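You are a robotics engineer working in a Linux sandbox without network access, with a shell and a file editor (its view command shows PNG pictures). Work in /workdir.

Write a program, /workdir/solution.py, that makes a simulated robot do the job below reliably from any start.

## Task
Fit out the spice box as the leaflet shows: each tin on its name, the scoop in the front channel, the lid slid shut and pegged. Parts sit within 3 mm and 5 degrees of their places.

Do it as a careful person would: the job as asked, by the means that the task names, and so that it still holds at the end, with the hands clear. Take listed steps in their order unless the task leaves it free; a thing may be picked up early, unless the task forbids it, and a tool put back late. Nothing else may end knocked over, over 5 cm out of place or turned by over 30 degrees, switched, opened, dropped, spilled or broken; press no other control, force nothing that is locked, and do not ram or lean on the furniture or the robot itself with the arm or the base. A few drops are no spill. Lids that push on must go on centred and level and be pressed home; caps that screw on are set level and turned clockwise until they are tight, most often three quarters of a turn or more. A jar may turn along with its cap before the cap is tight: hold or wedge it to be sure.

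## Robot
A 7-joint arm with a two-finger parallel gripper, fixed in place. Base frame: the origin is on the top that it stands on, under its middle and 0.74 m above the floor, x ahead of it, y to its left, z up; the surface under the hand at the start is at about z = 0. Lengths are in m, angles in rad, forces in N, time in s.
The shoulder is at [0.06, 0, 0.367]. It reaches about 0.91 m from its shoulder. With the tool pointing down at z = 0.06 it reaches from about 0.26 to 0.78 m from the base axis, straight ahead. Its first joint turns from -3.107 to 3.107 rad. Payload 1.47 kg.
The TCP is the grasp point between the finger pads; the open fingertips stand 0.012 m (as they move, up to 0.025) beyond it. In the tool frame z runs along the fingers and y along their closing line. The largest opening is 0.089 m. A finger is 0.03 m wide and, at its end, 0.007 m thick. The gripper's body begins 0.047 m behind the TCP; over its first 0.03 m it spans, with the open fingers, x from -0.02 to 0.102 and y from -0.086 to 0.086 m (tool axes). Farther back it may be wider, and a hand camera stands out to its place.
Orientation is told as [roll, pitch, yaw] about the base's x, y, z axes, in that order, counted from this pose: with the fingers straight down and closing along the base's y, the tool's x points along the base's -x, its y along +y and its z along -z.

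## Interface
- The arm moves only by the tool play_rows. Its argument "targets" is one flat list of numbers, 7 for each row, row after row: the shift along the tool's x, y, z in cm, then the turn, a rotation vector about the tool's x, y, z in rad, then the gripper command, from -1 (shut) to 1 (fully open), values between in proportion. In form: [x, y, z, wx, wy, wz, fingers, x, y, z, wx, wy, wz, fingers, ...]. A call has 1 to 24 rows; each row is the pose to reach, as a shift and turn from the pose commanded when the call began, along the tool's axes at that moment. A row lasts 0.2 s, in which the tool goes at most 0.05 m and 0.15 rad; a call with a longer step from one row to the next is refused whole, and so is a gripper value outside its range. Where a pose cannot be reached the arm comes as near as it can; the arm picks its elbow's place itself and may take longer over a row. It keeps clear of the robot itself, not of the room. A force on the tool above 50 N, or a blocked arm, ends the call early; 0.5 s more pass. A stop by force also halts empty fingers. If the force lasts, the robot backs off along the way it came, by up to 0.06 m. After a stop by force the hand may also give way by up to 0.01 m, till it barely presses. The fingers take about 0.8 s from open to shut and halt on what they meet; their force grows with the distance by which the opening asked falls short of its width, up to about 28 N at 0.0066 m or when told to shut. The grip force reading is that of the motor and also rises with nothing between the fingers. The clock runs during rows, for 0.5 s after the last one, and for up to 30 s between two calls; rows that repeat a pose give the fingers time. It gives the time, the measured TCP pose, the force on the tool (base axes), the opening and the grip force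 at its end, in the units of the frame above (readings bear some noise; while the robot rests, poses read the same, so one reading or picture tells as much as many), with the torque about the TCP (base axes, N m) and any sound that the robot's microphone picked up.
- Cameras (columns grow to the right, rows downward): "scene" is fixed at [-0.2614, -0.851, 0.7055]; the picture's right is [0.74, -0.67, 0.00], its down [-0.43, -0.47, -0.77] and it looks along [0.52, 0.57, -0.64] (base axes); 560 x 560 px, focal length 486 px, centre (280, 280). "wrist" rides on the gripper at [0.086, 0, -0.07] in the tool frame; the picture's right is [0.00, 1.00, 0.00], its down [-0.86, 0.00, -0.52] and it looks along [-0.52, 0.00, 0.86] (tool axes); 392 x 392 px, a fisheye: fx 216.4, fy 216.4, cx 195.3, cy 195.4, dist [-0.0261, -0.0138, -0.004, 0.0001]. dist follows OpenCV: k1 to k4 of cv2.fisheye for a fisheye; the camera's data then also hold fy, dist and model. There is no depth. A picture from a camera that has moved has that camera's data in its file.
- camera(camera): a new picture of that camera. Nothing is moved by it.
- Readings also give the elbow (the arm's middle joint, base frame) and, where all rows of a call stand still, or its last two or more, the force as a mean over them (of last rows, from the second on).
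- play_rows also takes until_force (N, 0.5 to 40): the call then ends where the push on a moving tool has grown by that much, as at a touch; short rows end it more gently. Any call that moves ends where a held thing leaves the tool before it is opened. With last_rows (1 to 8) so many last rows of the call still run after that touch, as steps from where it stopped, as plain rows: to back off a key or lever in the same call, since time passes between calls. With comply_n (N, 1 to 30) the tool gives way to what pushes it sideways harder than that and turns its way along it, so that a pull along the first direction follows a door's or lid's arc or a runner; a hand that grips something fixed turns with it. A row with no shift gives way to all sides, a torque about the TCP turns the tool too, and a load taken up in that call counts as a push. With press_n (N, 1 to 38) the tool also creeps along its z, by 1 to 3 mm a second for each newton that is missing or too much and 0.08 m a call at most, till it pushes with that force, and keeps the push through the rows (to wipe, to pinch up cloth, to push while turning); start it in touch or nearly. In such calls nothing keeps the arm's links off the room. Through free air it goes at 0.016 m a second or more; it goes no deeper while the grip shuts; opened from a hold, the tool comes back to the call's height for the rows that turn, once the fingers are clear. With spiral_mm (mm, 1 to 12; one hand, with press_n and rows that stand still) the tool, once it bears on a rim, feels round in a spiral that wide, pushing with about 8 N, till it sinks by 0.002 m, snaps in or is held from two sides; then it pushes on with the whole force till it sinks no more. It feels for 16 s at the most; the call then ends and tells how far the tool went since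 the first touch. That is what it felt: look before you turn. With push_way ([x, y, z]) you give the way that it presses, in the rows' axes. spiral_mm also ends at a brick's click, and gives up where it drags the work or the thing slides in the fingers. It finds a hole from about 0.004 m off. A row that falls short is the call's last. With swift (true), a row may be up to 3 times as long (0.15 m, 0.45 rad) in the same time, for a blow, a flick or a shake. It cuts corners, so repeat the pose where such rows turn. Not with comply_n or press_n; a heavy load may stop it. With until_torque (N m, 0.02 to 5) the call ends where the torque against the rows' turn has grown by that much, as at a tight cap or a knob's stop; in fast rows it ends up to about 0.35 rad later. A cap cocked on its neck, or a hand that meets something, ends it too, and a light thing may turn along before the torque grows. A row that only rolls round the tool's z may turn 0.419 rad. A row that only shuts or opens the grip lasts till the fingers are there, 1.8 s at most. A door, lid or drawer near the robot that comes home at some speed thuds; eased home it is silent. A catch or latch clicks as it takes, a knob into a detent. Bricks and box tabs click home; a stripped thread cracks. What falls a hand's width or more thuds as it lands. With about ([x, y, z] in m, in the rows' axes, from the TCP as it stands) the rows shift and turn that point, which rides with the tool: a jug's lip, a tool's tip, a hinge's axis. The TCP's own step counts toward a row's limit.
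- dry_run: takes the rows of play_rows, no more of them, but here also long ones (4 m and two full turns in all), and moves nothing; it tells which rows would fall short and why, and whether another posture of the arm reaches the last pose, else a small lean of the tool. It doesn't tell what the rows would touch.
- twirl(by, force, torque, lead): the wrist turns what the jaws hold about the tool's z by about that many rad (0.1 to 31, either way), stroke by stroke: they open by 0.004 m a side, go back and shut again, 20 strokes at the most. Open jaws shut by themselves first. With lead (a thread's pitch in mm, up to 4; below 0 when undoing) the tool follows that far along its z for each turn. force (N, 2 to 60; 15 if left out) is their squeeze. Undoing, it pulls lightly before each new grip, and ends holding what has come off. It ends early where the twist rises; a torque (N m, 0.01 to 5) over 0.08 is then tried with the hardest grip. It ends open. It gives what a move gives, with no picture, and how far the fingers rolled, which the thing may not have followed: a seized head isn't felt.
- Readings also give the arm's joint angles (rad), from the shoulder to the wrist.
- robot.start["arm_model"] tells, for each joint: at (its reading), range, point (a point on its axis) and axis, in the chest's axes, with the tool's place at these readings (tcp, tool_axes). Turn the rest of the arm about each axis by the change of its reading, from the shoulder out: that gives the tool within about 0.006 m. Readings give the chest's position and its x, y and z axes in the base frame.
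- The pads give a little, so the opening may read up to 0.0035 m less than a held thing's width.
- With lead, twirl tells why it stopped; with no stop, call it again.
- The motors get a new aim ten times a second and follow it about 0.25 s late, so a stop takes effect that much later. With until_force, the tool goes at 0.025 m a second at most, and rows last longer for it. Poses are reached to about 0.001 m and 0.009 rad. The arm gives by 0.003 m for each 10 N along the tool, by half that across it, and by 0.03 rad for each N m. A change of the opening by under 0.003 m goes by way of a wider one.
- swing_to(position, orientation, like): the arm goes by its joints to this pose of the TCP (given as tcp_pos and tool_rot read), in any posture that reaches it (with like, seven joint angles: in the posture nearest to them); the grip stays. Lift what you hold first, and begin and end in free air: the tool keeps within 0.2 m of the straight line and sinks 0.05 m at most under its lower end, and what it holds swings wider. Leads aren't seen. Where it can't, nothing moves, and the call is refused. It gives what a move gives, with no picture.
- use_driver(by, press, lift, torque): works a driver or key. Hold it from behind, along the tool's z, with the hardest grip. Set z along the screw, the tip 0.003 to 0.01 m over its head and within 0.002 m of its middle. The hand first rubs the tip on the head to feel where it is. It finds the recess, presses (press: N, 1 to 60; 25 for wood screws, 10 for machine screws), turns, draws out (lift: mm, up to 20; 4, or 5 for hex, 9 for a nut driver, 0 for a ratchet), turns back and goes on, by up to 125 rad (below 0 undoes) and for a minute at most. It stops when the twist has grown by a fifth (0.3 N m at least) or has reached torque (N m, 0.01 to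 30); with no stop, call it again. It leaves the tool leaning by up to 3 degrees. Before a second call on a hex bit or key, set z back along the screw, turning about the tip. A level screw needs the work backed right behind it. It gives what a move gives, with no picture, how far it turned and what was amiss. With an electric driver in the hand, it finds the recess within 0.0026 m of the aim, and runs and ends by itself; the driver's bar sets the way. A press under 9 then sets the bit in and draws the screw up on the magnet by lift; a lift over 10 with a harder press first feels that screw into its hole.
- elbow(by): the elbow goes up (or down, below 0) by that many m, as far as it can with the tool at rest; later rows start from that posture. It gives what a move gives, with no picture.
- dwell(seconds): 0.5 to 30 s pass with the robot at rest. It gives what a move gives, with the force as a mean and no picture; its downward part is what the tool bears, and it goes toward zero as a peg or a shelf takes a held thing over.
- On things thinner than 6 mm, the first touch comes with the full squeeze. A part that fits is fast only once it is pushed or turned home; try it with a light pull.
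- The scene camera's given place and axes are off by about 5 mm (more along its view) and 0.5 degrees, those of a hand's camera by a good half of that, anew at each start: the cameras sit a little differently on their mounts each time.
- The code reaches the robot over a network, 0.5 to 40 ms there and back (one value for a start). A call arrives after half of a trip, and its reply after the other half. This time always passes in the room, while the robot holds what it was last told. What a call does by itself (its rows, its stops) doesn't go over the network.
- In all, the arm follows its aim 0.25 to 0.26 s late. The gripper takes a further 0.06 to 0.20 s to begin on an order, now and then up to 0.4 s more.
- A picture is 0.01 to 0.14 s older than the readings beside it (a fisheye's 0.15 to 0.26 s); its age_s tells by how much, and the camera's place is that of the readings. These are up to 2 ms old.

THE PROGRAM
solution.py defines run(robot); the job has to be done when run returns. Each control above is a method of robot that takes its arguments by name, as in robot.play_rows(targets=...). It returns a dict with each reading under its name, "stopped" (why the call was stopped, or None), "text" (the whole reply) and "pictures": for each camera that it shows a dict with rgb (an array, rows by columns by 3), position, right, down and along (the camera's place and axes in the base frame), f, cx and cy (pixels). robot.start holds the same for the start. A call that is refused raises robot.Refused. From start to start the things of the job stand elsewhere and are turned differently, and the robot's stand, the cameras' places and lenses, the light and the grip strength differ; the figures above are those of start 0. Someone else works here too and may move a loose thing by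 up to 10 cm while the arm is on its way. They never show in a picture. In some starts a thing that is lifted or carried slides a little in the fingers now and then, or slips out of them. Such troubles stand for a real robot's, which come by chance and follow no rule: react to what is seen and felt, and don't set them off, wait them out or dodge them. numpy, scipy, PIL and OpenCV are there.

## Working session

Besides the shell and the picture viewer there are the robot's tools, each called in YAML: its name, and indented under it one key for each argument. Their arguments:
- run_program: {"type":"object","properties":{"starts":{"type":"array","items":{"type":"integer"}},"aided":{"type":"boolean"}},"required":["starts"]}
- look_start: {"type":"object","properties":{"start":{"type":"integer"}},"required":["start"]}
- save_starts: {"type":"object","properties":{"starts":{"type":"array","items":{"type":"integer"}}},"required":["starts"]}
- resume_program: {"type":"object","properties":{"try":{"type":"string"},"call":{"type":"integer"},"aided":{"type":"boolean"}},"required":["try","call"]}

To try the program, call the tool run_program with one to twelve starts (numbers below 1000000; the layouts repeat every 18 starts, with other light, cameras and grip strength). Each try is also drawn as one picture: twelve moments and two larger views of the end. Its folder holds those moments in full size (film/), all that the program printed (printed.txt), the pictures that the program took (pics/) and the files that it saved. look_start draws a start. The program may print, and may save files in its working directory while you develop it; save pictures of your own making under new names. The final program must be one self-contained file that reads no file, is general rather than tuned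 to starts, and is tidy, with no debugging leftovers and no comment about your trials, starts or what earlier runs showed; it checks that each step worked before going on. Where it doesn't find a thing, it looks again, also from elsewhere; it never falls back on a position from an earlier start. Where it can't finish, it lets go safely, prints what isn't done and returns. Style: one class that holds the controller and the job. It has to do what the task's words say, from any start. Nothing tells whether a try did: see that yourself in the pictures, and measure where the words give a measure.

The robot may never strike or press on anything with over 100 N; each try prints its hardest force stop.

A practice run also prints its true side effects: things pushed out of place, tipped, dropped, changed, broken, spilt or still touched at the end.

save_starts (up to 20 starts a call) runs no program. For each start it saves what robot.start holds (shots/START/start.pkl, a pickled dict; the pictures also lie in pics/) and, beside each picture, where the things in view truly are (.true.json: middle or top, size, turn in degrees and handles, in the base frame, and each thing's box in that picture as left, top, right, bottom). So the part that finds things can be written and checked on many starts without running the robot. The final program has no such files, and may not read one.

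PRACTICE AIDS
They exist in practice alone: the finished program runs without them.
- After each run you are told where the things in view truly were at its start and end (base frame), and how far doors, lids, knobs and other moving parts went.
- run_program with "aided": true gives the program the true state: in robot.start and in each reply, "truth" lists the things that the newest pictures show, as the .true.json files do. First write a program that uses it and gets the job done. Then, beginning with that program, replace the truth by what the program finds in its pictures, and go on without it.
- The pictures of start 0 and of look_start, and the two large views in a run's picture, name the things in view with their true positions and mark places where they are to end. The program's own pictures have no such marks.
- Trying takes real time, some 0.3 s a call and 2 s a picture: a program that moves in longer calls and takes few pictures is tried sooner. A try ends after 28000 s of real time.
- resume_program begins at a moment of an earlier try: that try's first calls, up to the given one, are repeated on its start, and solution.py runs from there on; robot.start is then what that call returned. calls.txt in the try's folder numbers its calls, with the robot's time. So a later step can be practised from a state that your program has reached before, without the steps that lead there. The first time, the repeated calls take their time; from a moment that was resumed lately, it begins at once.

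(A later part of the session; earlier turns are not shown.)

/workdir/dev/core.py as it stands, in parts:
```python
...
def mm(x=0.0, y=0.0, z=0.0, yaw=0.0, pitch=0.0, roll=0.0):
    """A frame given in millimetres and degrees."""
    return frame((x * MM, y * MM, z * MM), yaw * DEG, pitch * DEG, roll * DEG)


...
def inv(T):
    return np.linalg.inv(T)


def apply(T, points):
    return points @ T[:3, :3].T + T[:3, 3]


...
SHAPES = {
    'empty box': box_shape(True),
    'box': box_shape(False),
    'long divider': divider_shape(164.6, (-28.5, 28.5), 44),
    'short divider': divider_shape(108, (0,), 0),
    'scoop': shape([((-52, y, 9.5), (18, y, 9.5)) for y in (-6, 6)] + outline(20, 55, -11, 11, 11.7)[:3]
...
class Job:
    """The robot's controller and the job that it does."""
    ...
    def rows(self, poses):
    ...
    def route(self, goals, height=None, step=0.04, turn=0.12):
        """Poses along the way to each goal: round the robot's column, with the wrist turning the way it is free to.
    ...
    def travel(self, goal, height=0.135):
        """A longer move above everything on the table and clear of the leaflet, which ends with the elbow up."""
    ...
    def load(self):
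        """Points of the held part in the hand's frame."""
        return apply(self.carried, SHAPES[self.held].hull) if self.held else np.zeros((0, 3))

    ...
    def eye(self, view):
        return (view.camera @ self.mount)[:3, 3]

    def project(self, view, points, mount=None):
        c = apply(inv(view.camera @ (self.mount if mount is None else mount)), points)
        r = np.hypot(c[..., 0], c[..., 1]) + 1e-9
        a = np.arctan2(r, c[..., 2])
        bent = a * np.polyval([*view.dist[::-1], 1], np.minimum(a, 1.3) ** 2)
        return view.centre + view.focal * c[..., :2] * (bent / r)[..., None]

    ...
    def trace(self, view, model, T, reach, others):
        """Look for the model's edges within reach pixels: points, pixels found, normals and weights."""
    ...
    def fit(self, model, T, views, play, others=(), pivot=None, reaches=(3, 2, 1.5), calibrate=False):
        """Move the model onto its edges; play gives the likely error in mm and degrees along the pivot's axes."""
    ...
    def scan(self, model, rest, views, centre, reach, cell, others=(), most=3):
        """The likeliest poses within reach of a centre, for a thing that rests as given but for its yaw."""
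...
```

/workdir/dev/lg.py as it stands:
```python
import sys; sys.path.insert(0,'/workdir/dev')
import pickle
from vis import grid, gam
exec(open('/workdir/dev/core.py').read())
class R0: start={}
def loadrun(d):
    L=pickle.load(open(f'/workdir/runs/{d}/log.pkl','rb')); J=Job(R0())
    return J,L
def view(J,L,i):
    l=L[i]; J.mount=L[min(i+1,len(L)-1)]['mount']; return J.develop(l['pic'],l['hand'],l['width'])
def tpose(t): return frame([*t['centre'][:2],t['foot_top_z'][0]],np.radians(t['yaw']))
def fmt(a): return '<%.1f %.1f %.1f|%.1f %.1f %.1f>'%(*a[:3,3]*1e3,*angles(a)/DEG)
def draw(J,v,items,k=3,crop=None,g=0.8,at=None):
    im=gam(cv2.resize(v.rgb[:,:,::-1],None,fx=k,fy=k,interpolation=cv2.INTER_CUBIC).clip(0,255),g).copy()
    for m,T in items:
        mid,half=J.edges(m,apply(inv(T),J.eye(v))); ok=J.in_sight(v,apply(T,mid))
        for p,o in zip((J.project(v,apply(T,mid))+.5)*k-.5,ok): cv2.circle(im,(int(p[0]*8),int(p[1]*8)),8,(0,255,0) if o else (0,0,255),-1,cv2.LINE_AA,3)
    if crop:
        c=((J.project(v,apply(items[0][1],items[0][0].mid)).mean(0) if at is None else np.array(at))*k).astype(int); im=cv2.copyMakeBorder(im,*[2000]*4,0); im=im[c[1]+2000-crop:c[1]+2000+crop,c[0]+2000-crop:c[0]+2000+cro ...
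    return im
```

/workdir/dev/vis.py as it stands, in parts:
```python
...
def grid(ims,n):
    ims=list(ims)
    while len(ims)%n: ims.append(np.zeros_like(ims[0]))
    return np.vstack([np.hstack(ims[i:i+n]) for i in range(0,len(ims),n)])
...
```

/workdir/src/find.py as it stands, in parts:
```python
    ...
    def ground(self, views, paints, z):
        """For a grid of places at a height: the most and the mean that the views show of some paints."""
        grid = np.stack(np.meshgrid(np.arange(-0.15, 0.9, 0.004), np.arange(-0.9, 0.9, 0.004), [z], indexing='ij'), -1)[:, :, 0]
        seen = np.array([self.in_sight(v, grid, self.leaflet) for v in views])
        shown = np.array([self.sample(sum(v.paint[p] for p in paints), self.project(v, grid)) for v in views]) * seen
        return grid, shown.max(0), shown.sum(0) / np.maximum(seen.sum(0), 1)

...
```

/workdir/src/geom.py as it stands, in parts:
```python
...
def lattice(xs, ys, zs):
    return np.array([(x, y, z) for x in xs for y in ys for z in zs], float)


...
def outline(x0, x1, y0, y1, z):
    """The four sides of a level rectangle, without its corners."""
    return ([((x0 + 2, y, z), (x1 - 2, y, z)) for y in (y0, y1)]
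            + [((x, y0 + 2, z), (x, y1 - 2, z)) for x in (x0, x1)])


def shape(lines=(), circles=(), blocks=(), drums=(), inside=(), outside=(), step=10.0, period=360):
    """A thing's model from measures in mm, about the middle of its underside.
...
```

View /workdir/v/a.png

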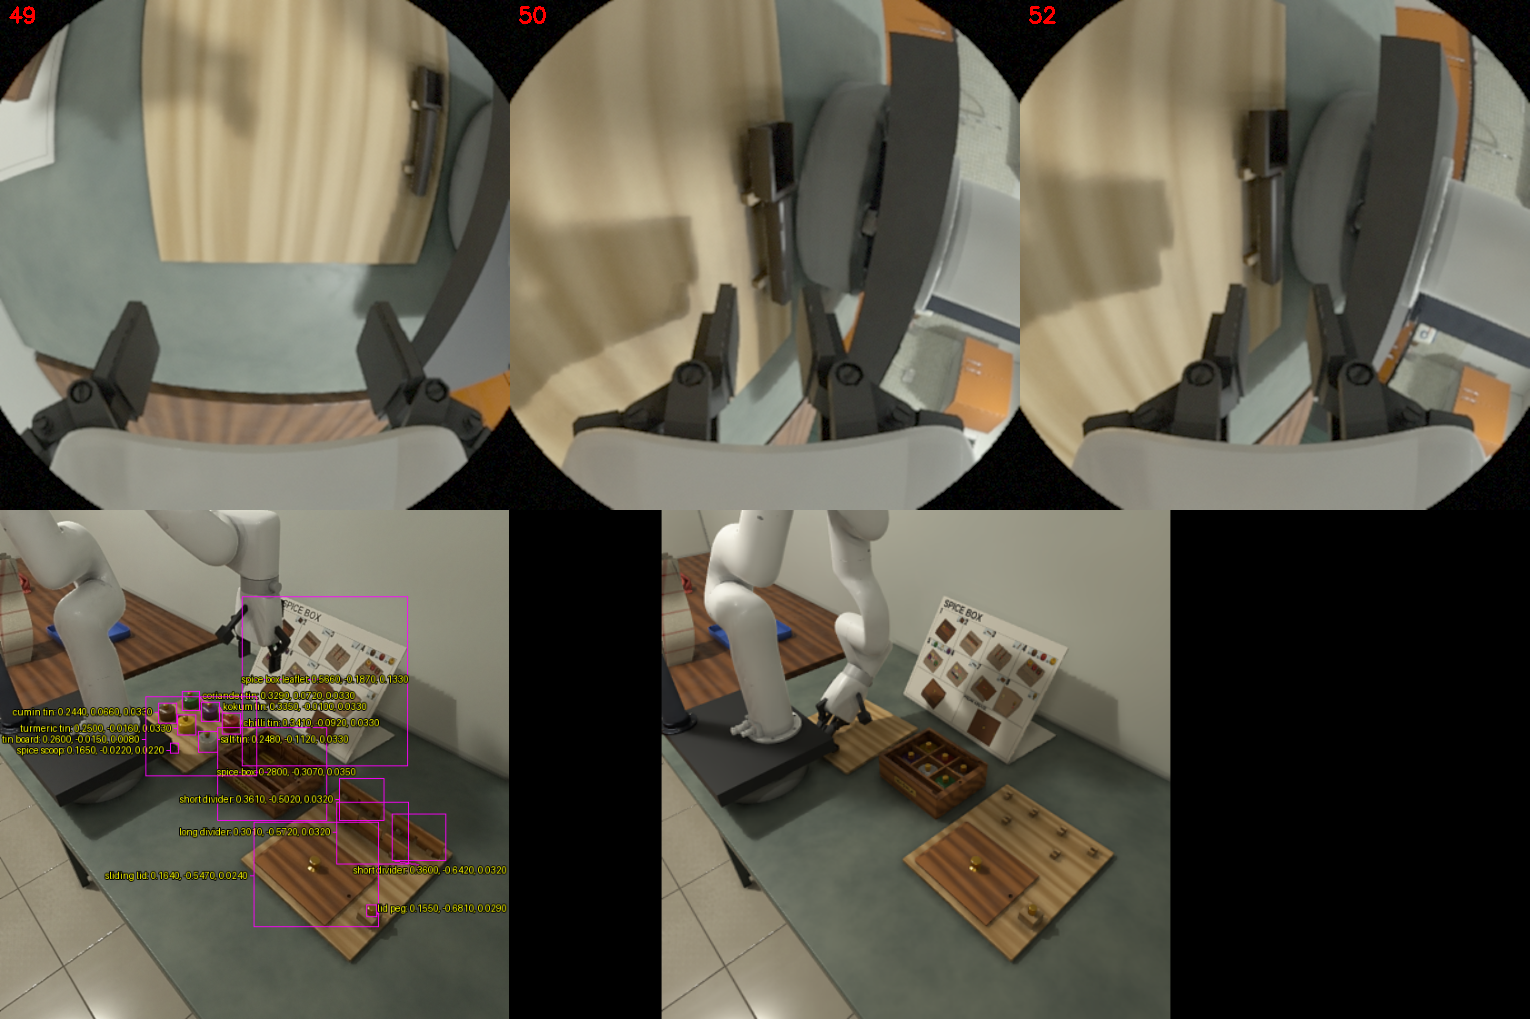

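```bash
cd /workdir; cat > dev/exp3.py <<'E'
def run(robot):
    J=Job(robot); J.note=lambda *a:0
    S=mm(165,-22,16,-86); J.opening=0.026
    for yaw in (0,180):
        sg=1 if yaw==0 else -1
        def G(roll,pitch): return S@mm(-25,0,6,yaw,roll=-sg*roll)@mm(pitch=pitch)@mm(z=21.5)
        g=G(50,0); print(yaw,np.round(g[:3,2],2))
        J.travel(g@mm(z=110),0.2)
        for pitch in (0,-25,25):
            out=[]
            for roll in (20,25,30,35,40,45):
                g=G(roll,pitch); t=robot.dry_run(targets=J.rows(J.route([g@mm(z=60),g],None,0.15,0.7)))['text']
                out.append('%d:%s'%(roll,'ok' if 'every row is in reach' in t else 'x'))
                if roll==30 and pitch<=0: print('   ',t[:420])
            print(pitch,out)
E
{ cat dev/core.py dev/exp3.py; } > solution.py
cat > dev/r2.py <<'E'
exec(open('/workdir/dev/lg.py').read())
J,L=loadrun('019_start0'); ims=[]
S=mm(165,-22,16,-86)
for i in (49,50,52,54):
    v=view(J,L,i); print(np.round(apply(inv(S),J.eye(v))*1e3))
    ims.append(draw(J,v,[(SHAPES['scoop'],S)],k=6,crop=480,g=0.45)[:,300:660])
cv2.imwrite('v/a.png',grid(ims,4))
E
python dev/r2.py
```

```text
[  4. 136. 203.]
[ 76. 106.  82.]
[ 59. 118. 101.]
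[ 75. 115. 105.]
```

run_program:
  starts: [0]
  aided: true

```text
start 0: the program ran to its end; ended at 24 s after 42 calls; force stops 0; side effects: none; picture: runs/020_start0/film.png
truly, at the start (base frame, m): spice box middle [0.28, -0.307, 0.035], turned -90.0 degrees; long divider middle [0.301, -0.572, 0.032], turned -90.0 degrees; short divider middle [0.361, -0.502, 0.032], turned -90.0 degrees; short divider middle [0.36, -0.642, 0.032], turned -90.0 degrees; turmeric tin middle [0.25, -0.016, 0.033], turned -70.0 degrees; chilli tin middle [0.341, -0.092, 0.033], turned -88.0 degrees; cumin tin middle [0.244, 0.066, 0.033], turned -79.0 degrees; kokum tin middle [0.335, -0.01, 0.033], turned -97.0 degrees; salt tin middle [0.248, -0.112, 0.033], turned -107.0 degrees; coriander tin middle [0.329, 0.072, 0.033], turned -106.0 degrees; spice scoop middle [0.165, -0.022, 0.022], turned -86.0 degrees; sliding lid middle [0.164, -0.547, 0.024], turned -90.0 degrees; lid peg middle [0.155, -0.681, 0.029], turned -90.0 degrees; spice box leaflet middle [0.566, -0.187, 0.133], turned -94.0 degrees; tin board middle [0.26, -0.015, 0.008], turned -86.0 degrees
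truly, at the end (base frame, m): spice box middle [0.28, -0.307, 0.035], turned -90.0 degrees; long divider middle [0.301, -0.572, 0.032], turned -90.0 degrees; short divider middle [0.361, -0.502, 0.032], turned -90.0 degrees; short divider middle [0.36, -0.642, 0.032], turned -90.0 degrees; turmeric tin middle [0.25, -0.016, 0.033], turned -70.0 degrees; chilli tin middle [0.341, -0.092, 0.033], turned -88.0 degrees; cumin tin middle [0.244, 0.066, 0.033], turned -79.0 degrees; kokum tin middle [0.335, -0.01, 0.033], turned -97.0 degrees; salt tin middle [0.248, -0.112, 0.033], turned -107.0 degrees; coriander tin middle [0.329, 0.072, 0.033], turned -106.0 degrees; spice scoop middle [0.165, -0.022, 0.022], turned -86.0 degrees; sliding lid middle [0.164, -0.547, 0.024], turned -90.0 degrees; lid peg middle [0.155, -0.681, 0.029], turned -90.0 degrees; tin board middle [0.26, -0.015, 0.008], turned -86.0 degrees; spice box leaflet middle [0.566, -0.187, 0.133], turned -94.0 degrees
0 [0.76 0.05 0.64]
    every row is in reach
0 ['20:x', '25:x', '30:ok', '35:ok', '40:ok', '45:ok']
    would fall short: row 3 (row 3: the arm would meet the robot's body; short by 0.004 m and 0.0 rad; no clear posture reaches the last pose from here; it does with the tool turned by [-0.07, 0.227, -0.087] rad about the base axes)
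-25 ['20:x', '25:x', '30:x', '35:ok', '40:ok', '45:ok']
25 ['20:x', '25:x', '30:ok', '35:ok', '40:ok', '45:ok']
180 [0.76 0.05 0.64]
    would fall short: row 2 (row 2: the arm would meet the robot's body; short by 0.004 m and 0.0 rad; no clear posture reaches the last pose from here; it does with the tool turned by [-0.175, 0.175, 0.087] rad about the base axes)
0 ['20:x', '25:x', '30:x', '35:ok', '40:ok', '45:ok']
    would fall short: row 3 (row 3: the arm would meet the robot's body; short by 0.004 m and 0.0 rad; no clear posture reaches the last pose from here; it does with the tool turned by [-0.14, 0.157, 0.157] rad about the base axes)
-25 ['20:x', '25:x', '30:x', '35:ok', '40:ok', '45:ok']
25 ['20:x', '25:x', '30:x', '35:ok', '40:ok', '45:ok']
```

View /workdir/v/a.png

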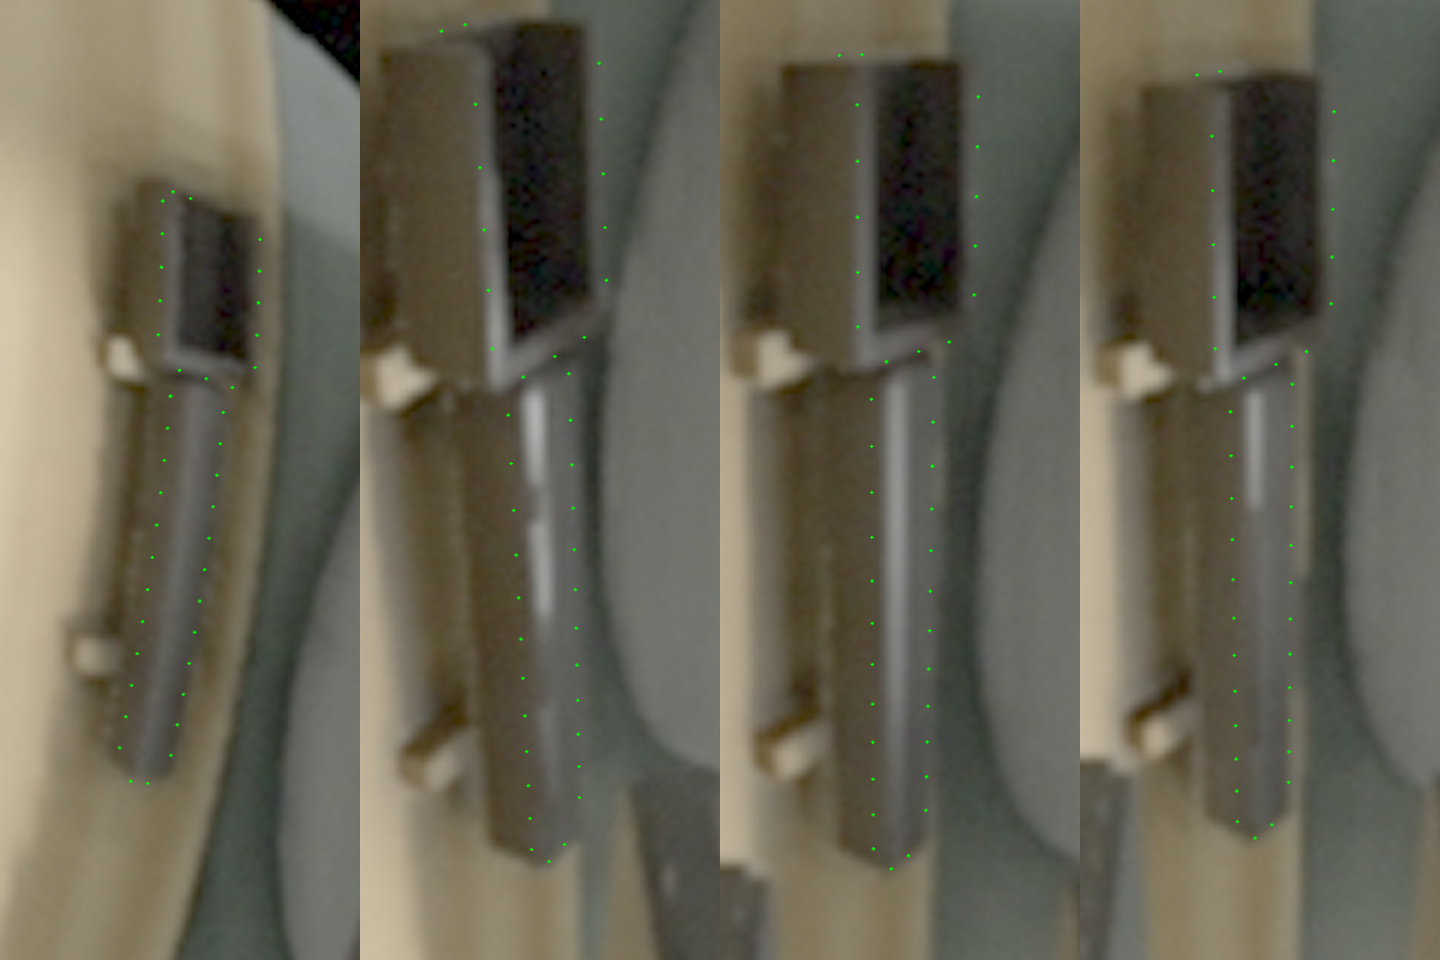

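```bash
cd /workdir; grep -h "LANDED" runs/016_start*/notes.txt | cut -c1-150; for r in 013_start11 013_start9 014_start9 015_start16 015_start2 015_start7 015_start9; do echo $r; grep -B2 -A3 "slipped" runs/$r/notes.txt 2>/dev/null | cut -c1-130; tail -1 runs/$r/notes.txt | cut -c1-100; done
```

```text
 107 c72 v15 LANDED long divider [0.263, 0.312, 0.044] tilt 90 [0.01, 0.078] from [0.282 0.295 0.   ]
 320 c244 v24 LANDED short divider [0.079, 0.321, 0.022] tilt 0 [0.0, 0.044] from [0.06  0.315 0.   ]
 125 c83 v15 LANDED long divider [0.359, 0.112, 0.022] tilt 0 [0.0, 0.044] from [0.345 0.127 0.   ]
 181 c126 v21 LANDED short divider [0.434, 0.021, 0.019] tilt 72 [0.01, 0.028] from [0.391 0.064 0.   ]
 231 c163 v27 LANDED short divider [0.34, 0.195, 0.059] tilt 35 [0.01, 0.108] from [0.28  0.213 0.   ]
 283 c209 v33 LANDED turmeric [0.327, 0.532, 0.033] tilt 0 [0.01, 0.056] from [0.327 0.534 0.   ]
 323 c242 v39 LANDED chilli [0.355, 0.278, 0.033] tilt 0 [0.01, 0.056] from [0.332 0.232 0.   ]
 481 c377 v47 LANDED cumin [0.56, 0.061, 0.023] tilt 0 [0.0, 0.046] from [0.559 0.059 0.   ]
 635 c482 v76 LANDED kokum [0.423, 0.512, 0.033] tilt 0 [0.01, 0.056] from [0.297 0.404 0.   ]
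 672 c514 v82 LANDED salt [0.305, 0.455, 0.033] tilt 0 [0.01, 0.056] from [0.305 0.456 0.   ]
 826 c623 v111 LANDED coriander [0.43, 0.587, 0.033] tilt 0 [0.01, 0.056] from [0.299 0.405 0.   ]
 870 c657 v117 LANDED scoop [0.231, 0.554, 0.021] tilt 26 [0.004, 0.038] from [0.216 0.546 0.   ]
 926 c697 v123 LANDED lid [0.326, 0.044, 0.048] tilt 16 [0.01, 0.087] from [0.327 0.046 0.   ]
 992 c747 v130 LANDED peg [0.26, -0.224, 0.018] tilt 0 [0.0, 0.036] from [0.201 0.24  0.   ]
013_start11
                ~~~~~~~~~~~~^^^^^^^^^^^
  File "solution.py", line 256, in play
    raise Trouble(f'the {name} slipped out of the fingers')
<run_path>.Trouble: the peg slipped out of the fingers


013_start9

014_start9
  213 v5 truth [0.329, 0.2, 0.084] 0 [0.061, 0.106] [0.313, 0.196, 0.035] -88.0
015_start16
1399 c1179 v55 POINT 8
015_start2
 351 c269 v27 spot short divider 0.92 <79.1 339.0 0.0|62.2 0.0 0.0>
 360 c275 v27 grip short divider 0.0047 <0.2 -0.2 0.0|0.0 0.2 0.1>
 362 c277 v27 TROUBLE the short divider slipped out of the fingers
 362 c277 v27 POINT 1
 370 c284 v28 spot short divider 0.89 <75.1 333.3 0.0|64.7 0.0 0.0>
 373 c287 v29 spot short divider 0.99 <74.9 333.0 -0.0|64.8 0.0 0.0>
 520 c419 v31 POINT 1
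015_start7
 497 c391 v24 POINT 1
015_start9
 639 c525 v31 grip turmeric 0.0142 <0.0 -0.1 0.2|-0.2 0.2 -0.4>
 644 c529 v31 STOP stopped in row 9: the held thing left the tool; the commanded pose is now the measured one <337.0 351.8 144.2|-
 644 c529 v31 TROUBLE the turmeric slipped out of the fingers
 644 c529 v31 POINT 3
 646 c533 v32 spot turmeric 0.35 <354.1 415.9 10.0|0.0 0.0 0.0>
 646 c533 v32 guess turmeric 0.15 <304.0 -63.0 10.0|0.0 0.0 0.0>
 715 c585 v45 POINT 3
```

```bash
cd /workdir; python - <<'E'
import json,glob
for s in (0,1,2,5,9,16):
    T=json.load(open(glob.glob(f'shots/{s}/pics/*scene*.true.json')[0])); T=T if isinstance(T,list) else T.get('things',T)
    print(s,[(t['name'],t['size']) for t in T if 'board' in t['name']])
E
grep -A7 "grip chilli" runs/019_start0/notes.txt | cut -c1-150; grep "seated" runs/019_start[01]/notes.txt | cut -d: -f2 | cut -c1-100
cat > dev/m1.py <<'E'
exec(open('/workdir/dev/lg.py').read())
ims=[]
for run in ('019_start0','019_start1','015_start2','015_start16','015_start7','016_start8'):
    J,L=loadrun(run); V=[view(J,L,i) for i in (0,1,2,3,9,10,11,12)]; J.box=L[13]['box']
    J.leaflet=[(SHAPES['leaflet'],T) for mark,T in J.scan(SHAPES['leaflet'],np.eye(4),V[:4],J.box[:2,3],0.55,0.008,most=1)]
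    g,t,_=J.ground(V,('table','black'),0.003); _,t2,_=J.ground(V,('table',),0.003); _,bm,b=J.ground(V,('board',),0.01)
    im=np.stack([t*128+t2*127,b*255,b*255*(b>.45)],2).astype(np.uint8)
    ims.append(cv2.resize(im[::-1,::-1],None,fx=1.15,fy=1.15))
cv2.imwrite('v/a.png',grid(ims,3))
E
python dev/m1.py
```

```text
0 [('tin board', [0.26, 0.25, 0.016])]
1 [('divider board', [0.27, 0.32, 0.031])]
2 [('tin board', [0.26, 0.25, 0.016])]
5 [('divider board', [0.27, 0.32, 0.031])]
9 [('divider board', [0.27, 0.32, 0.031])]
16 [('divider board', [0.27, 0.32, 0.031])]
 365 c264 v30 grip chilli 0.0142 <-0.3 0.4 0.3|-0.3 0.4 -0.3>
 373 c271 v31 truth [-0.7  0.2  0.5] tilt 0 exp 0 w 14.2
 373 c271 v31 hold chilli 0.61 <0.2 0.2 0.1|-0.0 -1.4 0.2> 0.68 <0.1 0.2 -0.1|-0.0 -1.8 0.3>
 383 c276 v31 down chilli <1.1 -0.5 -0.1|-0.4 -0.1 -0.1>
 391 c284 v32 seated chilli [0.69 0.94] <1.0 -1.2 0.6|0.0 0.0 0.0>
 391 c284 v32 POINT 5
 391 c284 v32 guess cumin 0.27 <247.0 66.0 10.0|0.0 0.0 0.0>
 401 c288 v33 spot cumin 0.55 <243.7 66.4 10.0|0.0 0.0 0.0>
 149 c101 v16 seated long divider [0.9  0.57] <1.9 -0.2 0.5|0.1 0.0 0.0>
 216 c150 v20 seated short divider [0.76 0.09] <1.0 0.1 -0.0|-0.4 0.0 0.0>
 286 c200 v24 seated short divider [0.84 0.07] <0.9 1.0 0.1|0.1 0.0 0.0>
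 335 c238 v28 seated turmeric [0.84 1.05] <0.3 0.4 0.8|0.0 0.0 0.0>
 391 c284 v32 seated chilli [0.69 0.94] <1.0 -1.2 0.6|0.0 0.0 0.0>
 448 c326 v36 seated cumin [0.75 0.56] <0.6 0.6 0.5|0.0 0.0 0.0>
 496 c362 v40 seated kokum [0.92 0.95] <0.7 0.3 0.6|-0.0 0.0 0.0>
 549 c405 v44 seated salt [0.88 0.87] <1.3 0.2 0.2|-0.0 0.0 0.0>
 610 c448 v48 seated coriander [0.74 0.98] <-1.1 1.4 0.9|0.0 0.0 0.0>
 145 c93 v16 seated long divider [0.95 0.55] <-1.3 0.1 0.8|-0.1 0.0 0.0>
 206 c133 v20 seated short divider [0.91 0.05] <-0.3 -0.5 -0.6|-0.2 0.0 0.0>
 266 c173 v24 seated short divider [0.8  0.21] <0.6 -0.6 -0.2|0.1 0.0 0.0>
 313 c210 v28 seated turmeric [0.83 0.63] <-1.4 0.2 -0.3|-0.0 0.0 0.0>
 364 c252 v32 seated chilli [0.93 0.35] <0.5 -0.4 -0.2|-0.0 0.0 0.0>
 412 c290 v36 seated cumin [0.88 0.95] <-0.4 -0.4 -0.4|-0.0 0.0 0.0>
 457 c325 v40 seated kokum [0.88 0.57] <-1.3 0.6 -0.4|-0.0 0.0 0.0>
 500 c360 v44 seated salt [0.87 0.83] <0.3 -0.1 -0.5|-0.0 0.0 0.0>
 543 c393 v48 seated coriander [0.81 0.97] <0.0 -0.3 -0.8|0.0 0.0 0.0>
 586 c428 v52 seated scoop [0.56 1.04] <-1.4 0.1 -0.9|2.7 0.0 0.0>
 692 c508 v65 seated lid [0.51 1.  ] <3.1 0.4 -0.4|0.7 0.0 0.0>
 773 c559 v71 seated peg [0.4  1.03] <-0.4 0.8 0.0|-0.0 0.0 0.0>
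```

View /workdir/v/a.png

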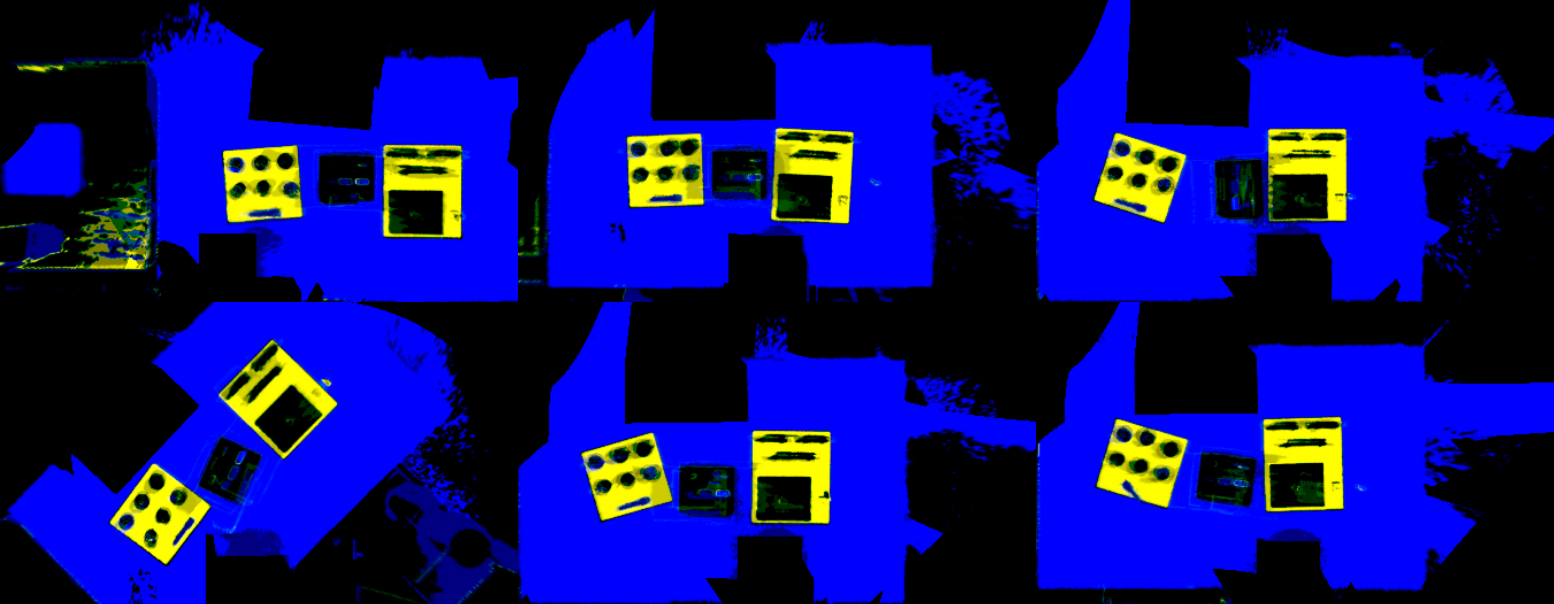

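```bash
cd /workdir; cat > dev/s2.py <<'E'
exec(open('/workdir/dev/lg.py').read())
def scoop(hy,z0,z1,by,bz,bx):
    lines=[((-52,y,z),(16,y,z)) for y in (-hy,hy) for z in (z0,z1)]+outline(bx,55,-by,by,bz)[:3]+outline(bx,55,-by,by,0)[:2]
    lines+=[((x,y,z),(x,y+4,z)) for x,z in ((-55,z1),(-55,z0),(55,0.8)) for y in (-4,0)]+[((55,y,2),(55,y,10)) for y in (-by,by)]
    return shape(lines,step=6,blocks=[((-54.5,-hy+.4,z0+.4),(20,hy-.4,z1-.4)),((bx+.5,-by+.4,.4),(54.5,by-.4,1))]+[((bx+.5,y,.4),(54.5,y+1,bz-.4)) for y in (-by+.4,by-1.4)],
      inside=[(lattice(range(-48, 20, 12), (0,), (7,)), 'black')],outside=[(lattice((-64, 64), (0,), (7,)), 'black')])
cases=[]
J,L=loadrun('019_start0'); cases.append((J,[view(J,L,i) for i in (49,50,52,54)],mm(165,-22,16,-86)))
J,L=loadrun('019_start1'); cases.append((J,[view(J,L,i) for i in (49,50)],mm(212,383,16,-88)))
for J,V,T in cases:
    m=scoop(6,1,11,10.5,12,20); T=J.fit(m,T,V,(2,2,1,2,1,2)); print(fmt(T))
    for v in V:
        mid,found,n,w=J.trace(v,m,T,2.5,()); e=J.eye(v); px=np.linalg.norm(apply(T,mid)-e,axis=1)/216*1e3
        out=np.sign(((J.project(v,apply(T,mid))-J.project(v,apply(T,mid*(1,0,0)+(0,0,.006))))*n).sum(1))
        d=((found-J.project(v,apply(T,mid)))*n).sum(1)*px*out
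        print(np.round(apply(inv(T),e)*1e3),end=' ')
        for nm,sel in (('H',(mid[:,0]<.017)&(mid[:,0]>-.054)),('B',(mid[:,0]>.021)&(mid[:,0]<.054))):
            for y,z in sorted(set(map(tuple,np.round(mid[sel,1:]*1e3,1)))):
                s=sel&(np.abs(mid[:,1:]*1e3-(y,z)).max(1)<.1); print('%s(%g,%g)%.1f/%.1f'%(nm,y,z,np.median(d[s]),w[s].mean()),end=' ')
        print()
E
python dev/s2.py
```

```text
<162.9 -21.5 14.3|-85.6 0.6 5.4>
[  3. 157. 191.] H(-6,11)-1.1/0.6 H(6,1)0.3/0.7 H(6,11)-0.2/1.0 B(-10.5,12)-0.3/1.0 B(10.5,0)0.2/0.5 B(10.5,12)-0.9/1.0 
[ 76. 115.  74.] H(-6,11)0.1/0.8 H(6,1)-0.5/0.9 H(6,11)-0.2/0.9 B(-10.5,12)-0.3/1.0 B(10.5,0)0.1/0.4 B(10.5,12)-0.1/1.0 
[ 60. 129.  92.] H(-6,11)0.0/0.9 H(6,1)-0.5/0.6 H(6,11)-0.5/0.9 B(-10.5,12)-0.6/1.0 B(10.5,0)0.1/0.4 B(10.5,12)-0.2/1.0 
[ 76. 126.  96.] H(-6,11)0.7/1.0 H(6,1)-0.4/0.6 H(6,11)0.1/0.7 B(-10.5,12)-0.5/1.0 B(10.5,0)0.1/0.4 B(10.5,12)-0.3/1.0 
<212.2 382.9 16.3|-88.1 -0.4 -0.3>
[-34.  -0. 207.] H(-6,1)0.3/1.0 H(-6,11)-0.0/1.0 H(6,1)0.6/1.0 H(6,11)0.2/1.0 B(-10.5,12)0.2/1.0 B(10.5,12)-1.2/1.0 
[-115.   -9.  157.] H(-6,1)-0.1/1.0 H(-6,11)0.1/1.0 H(6,11)-0.8/1.0 B(-10.5,0)0.4/1.0 B(-10.5,12)0.2/1.0 B(10.5,12)0.2/1.0 
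```

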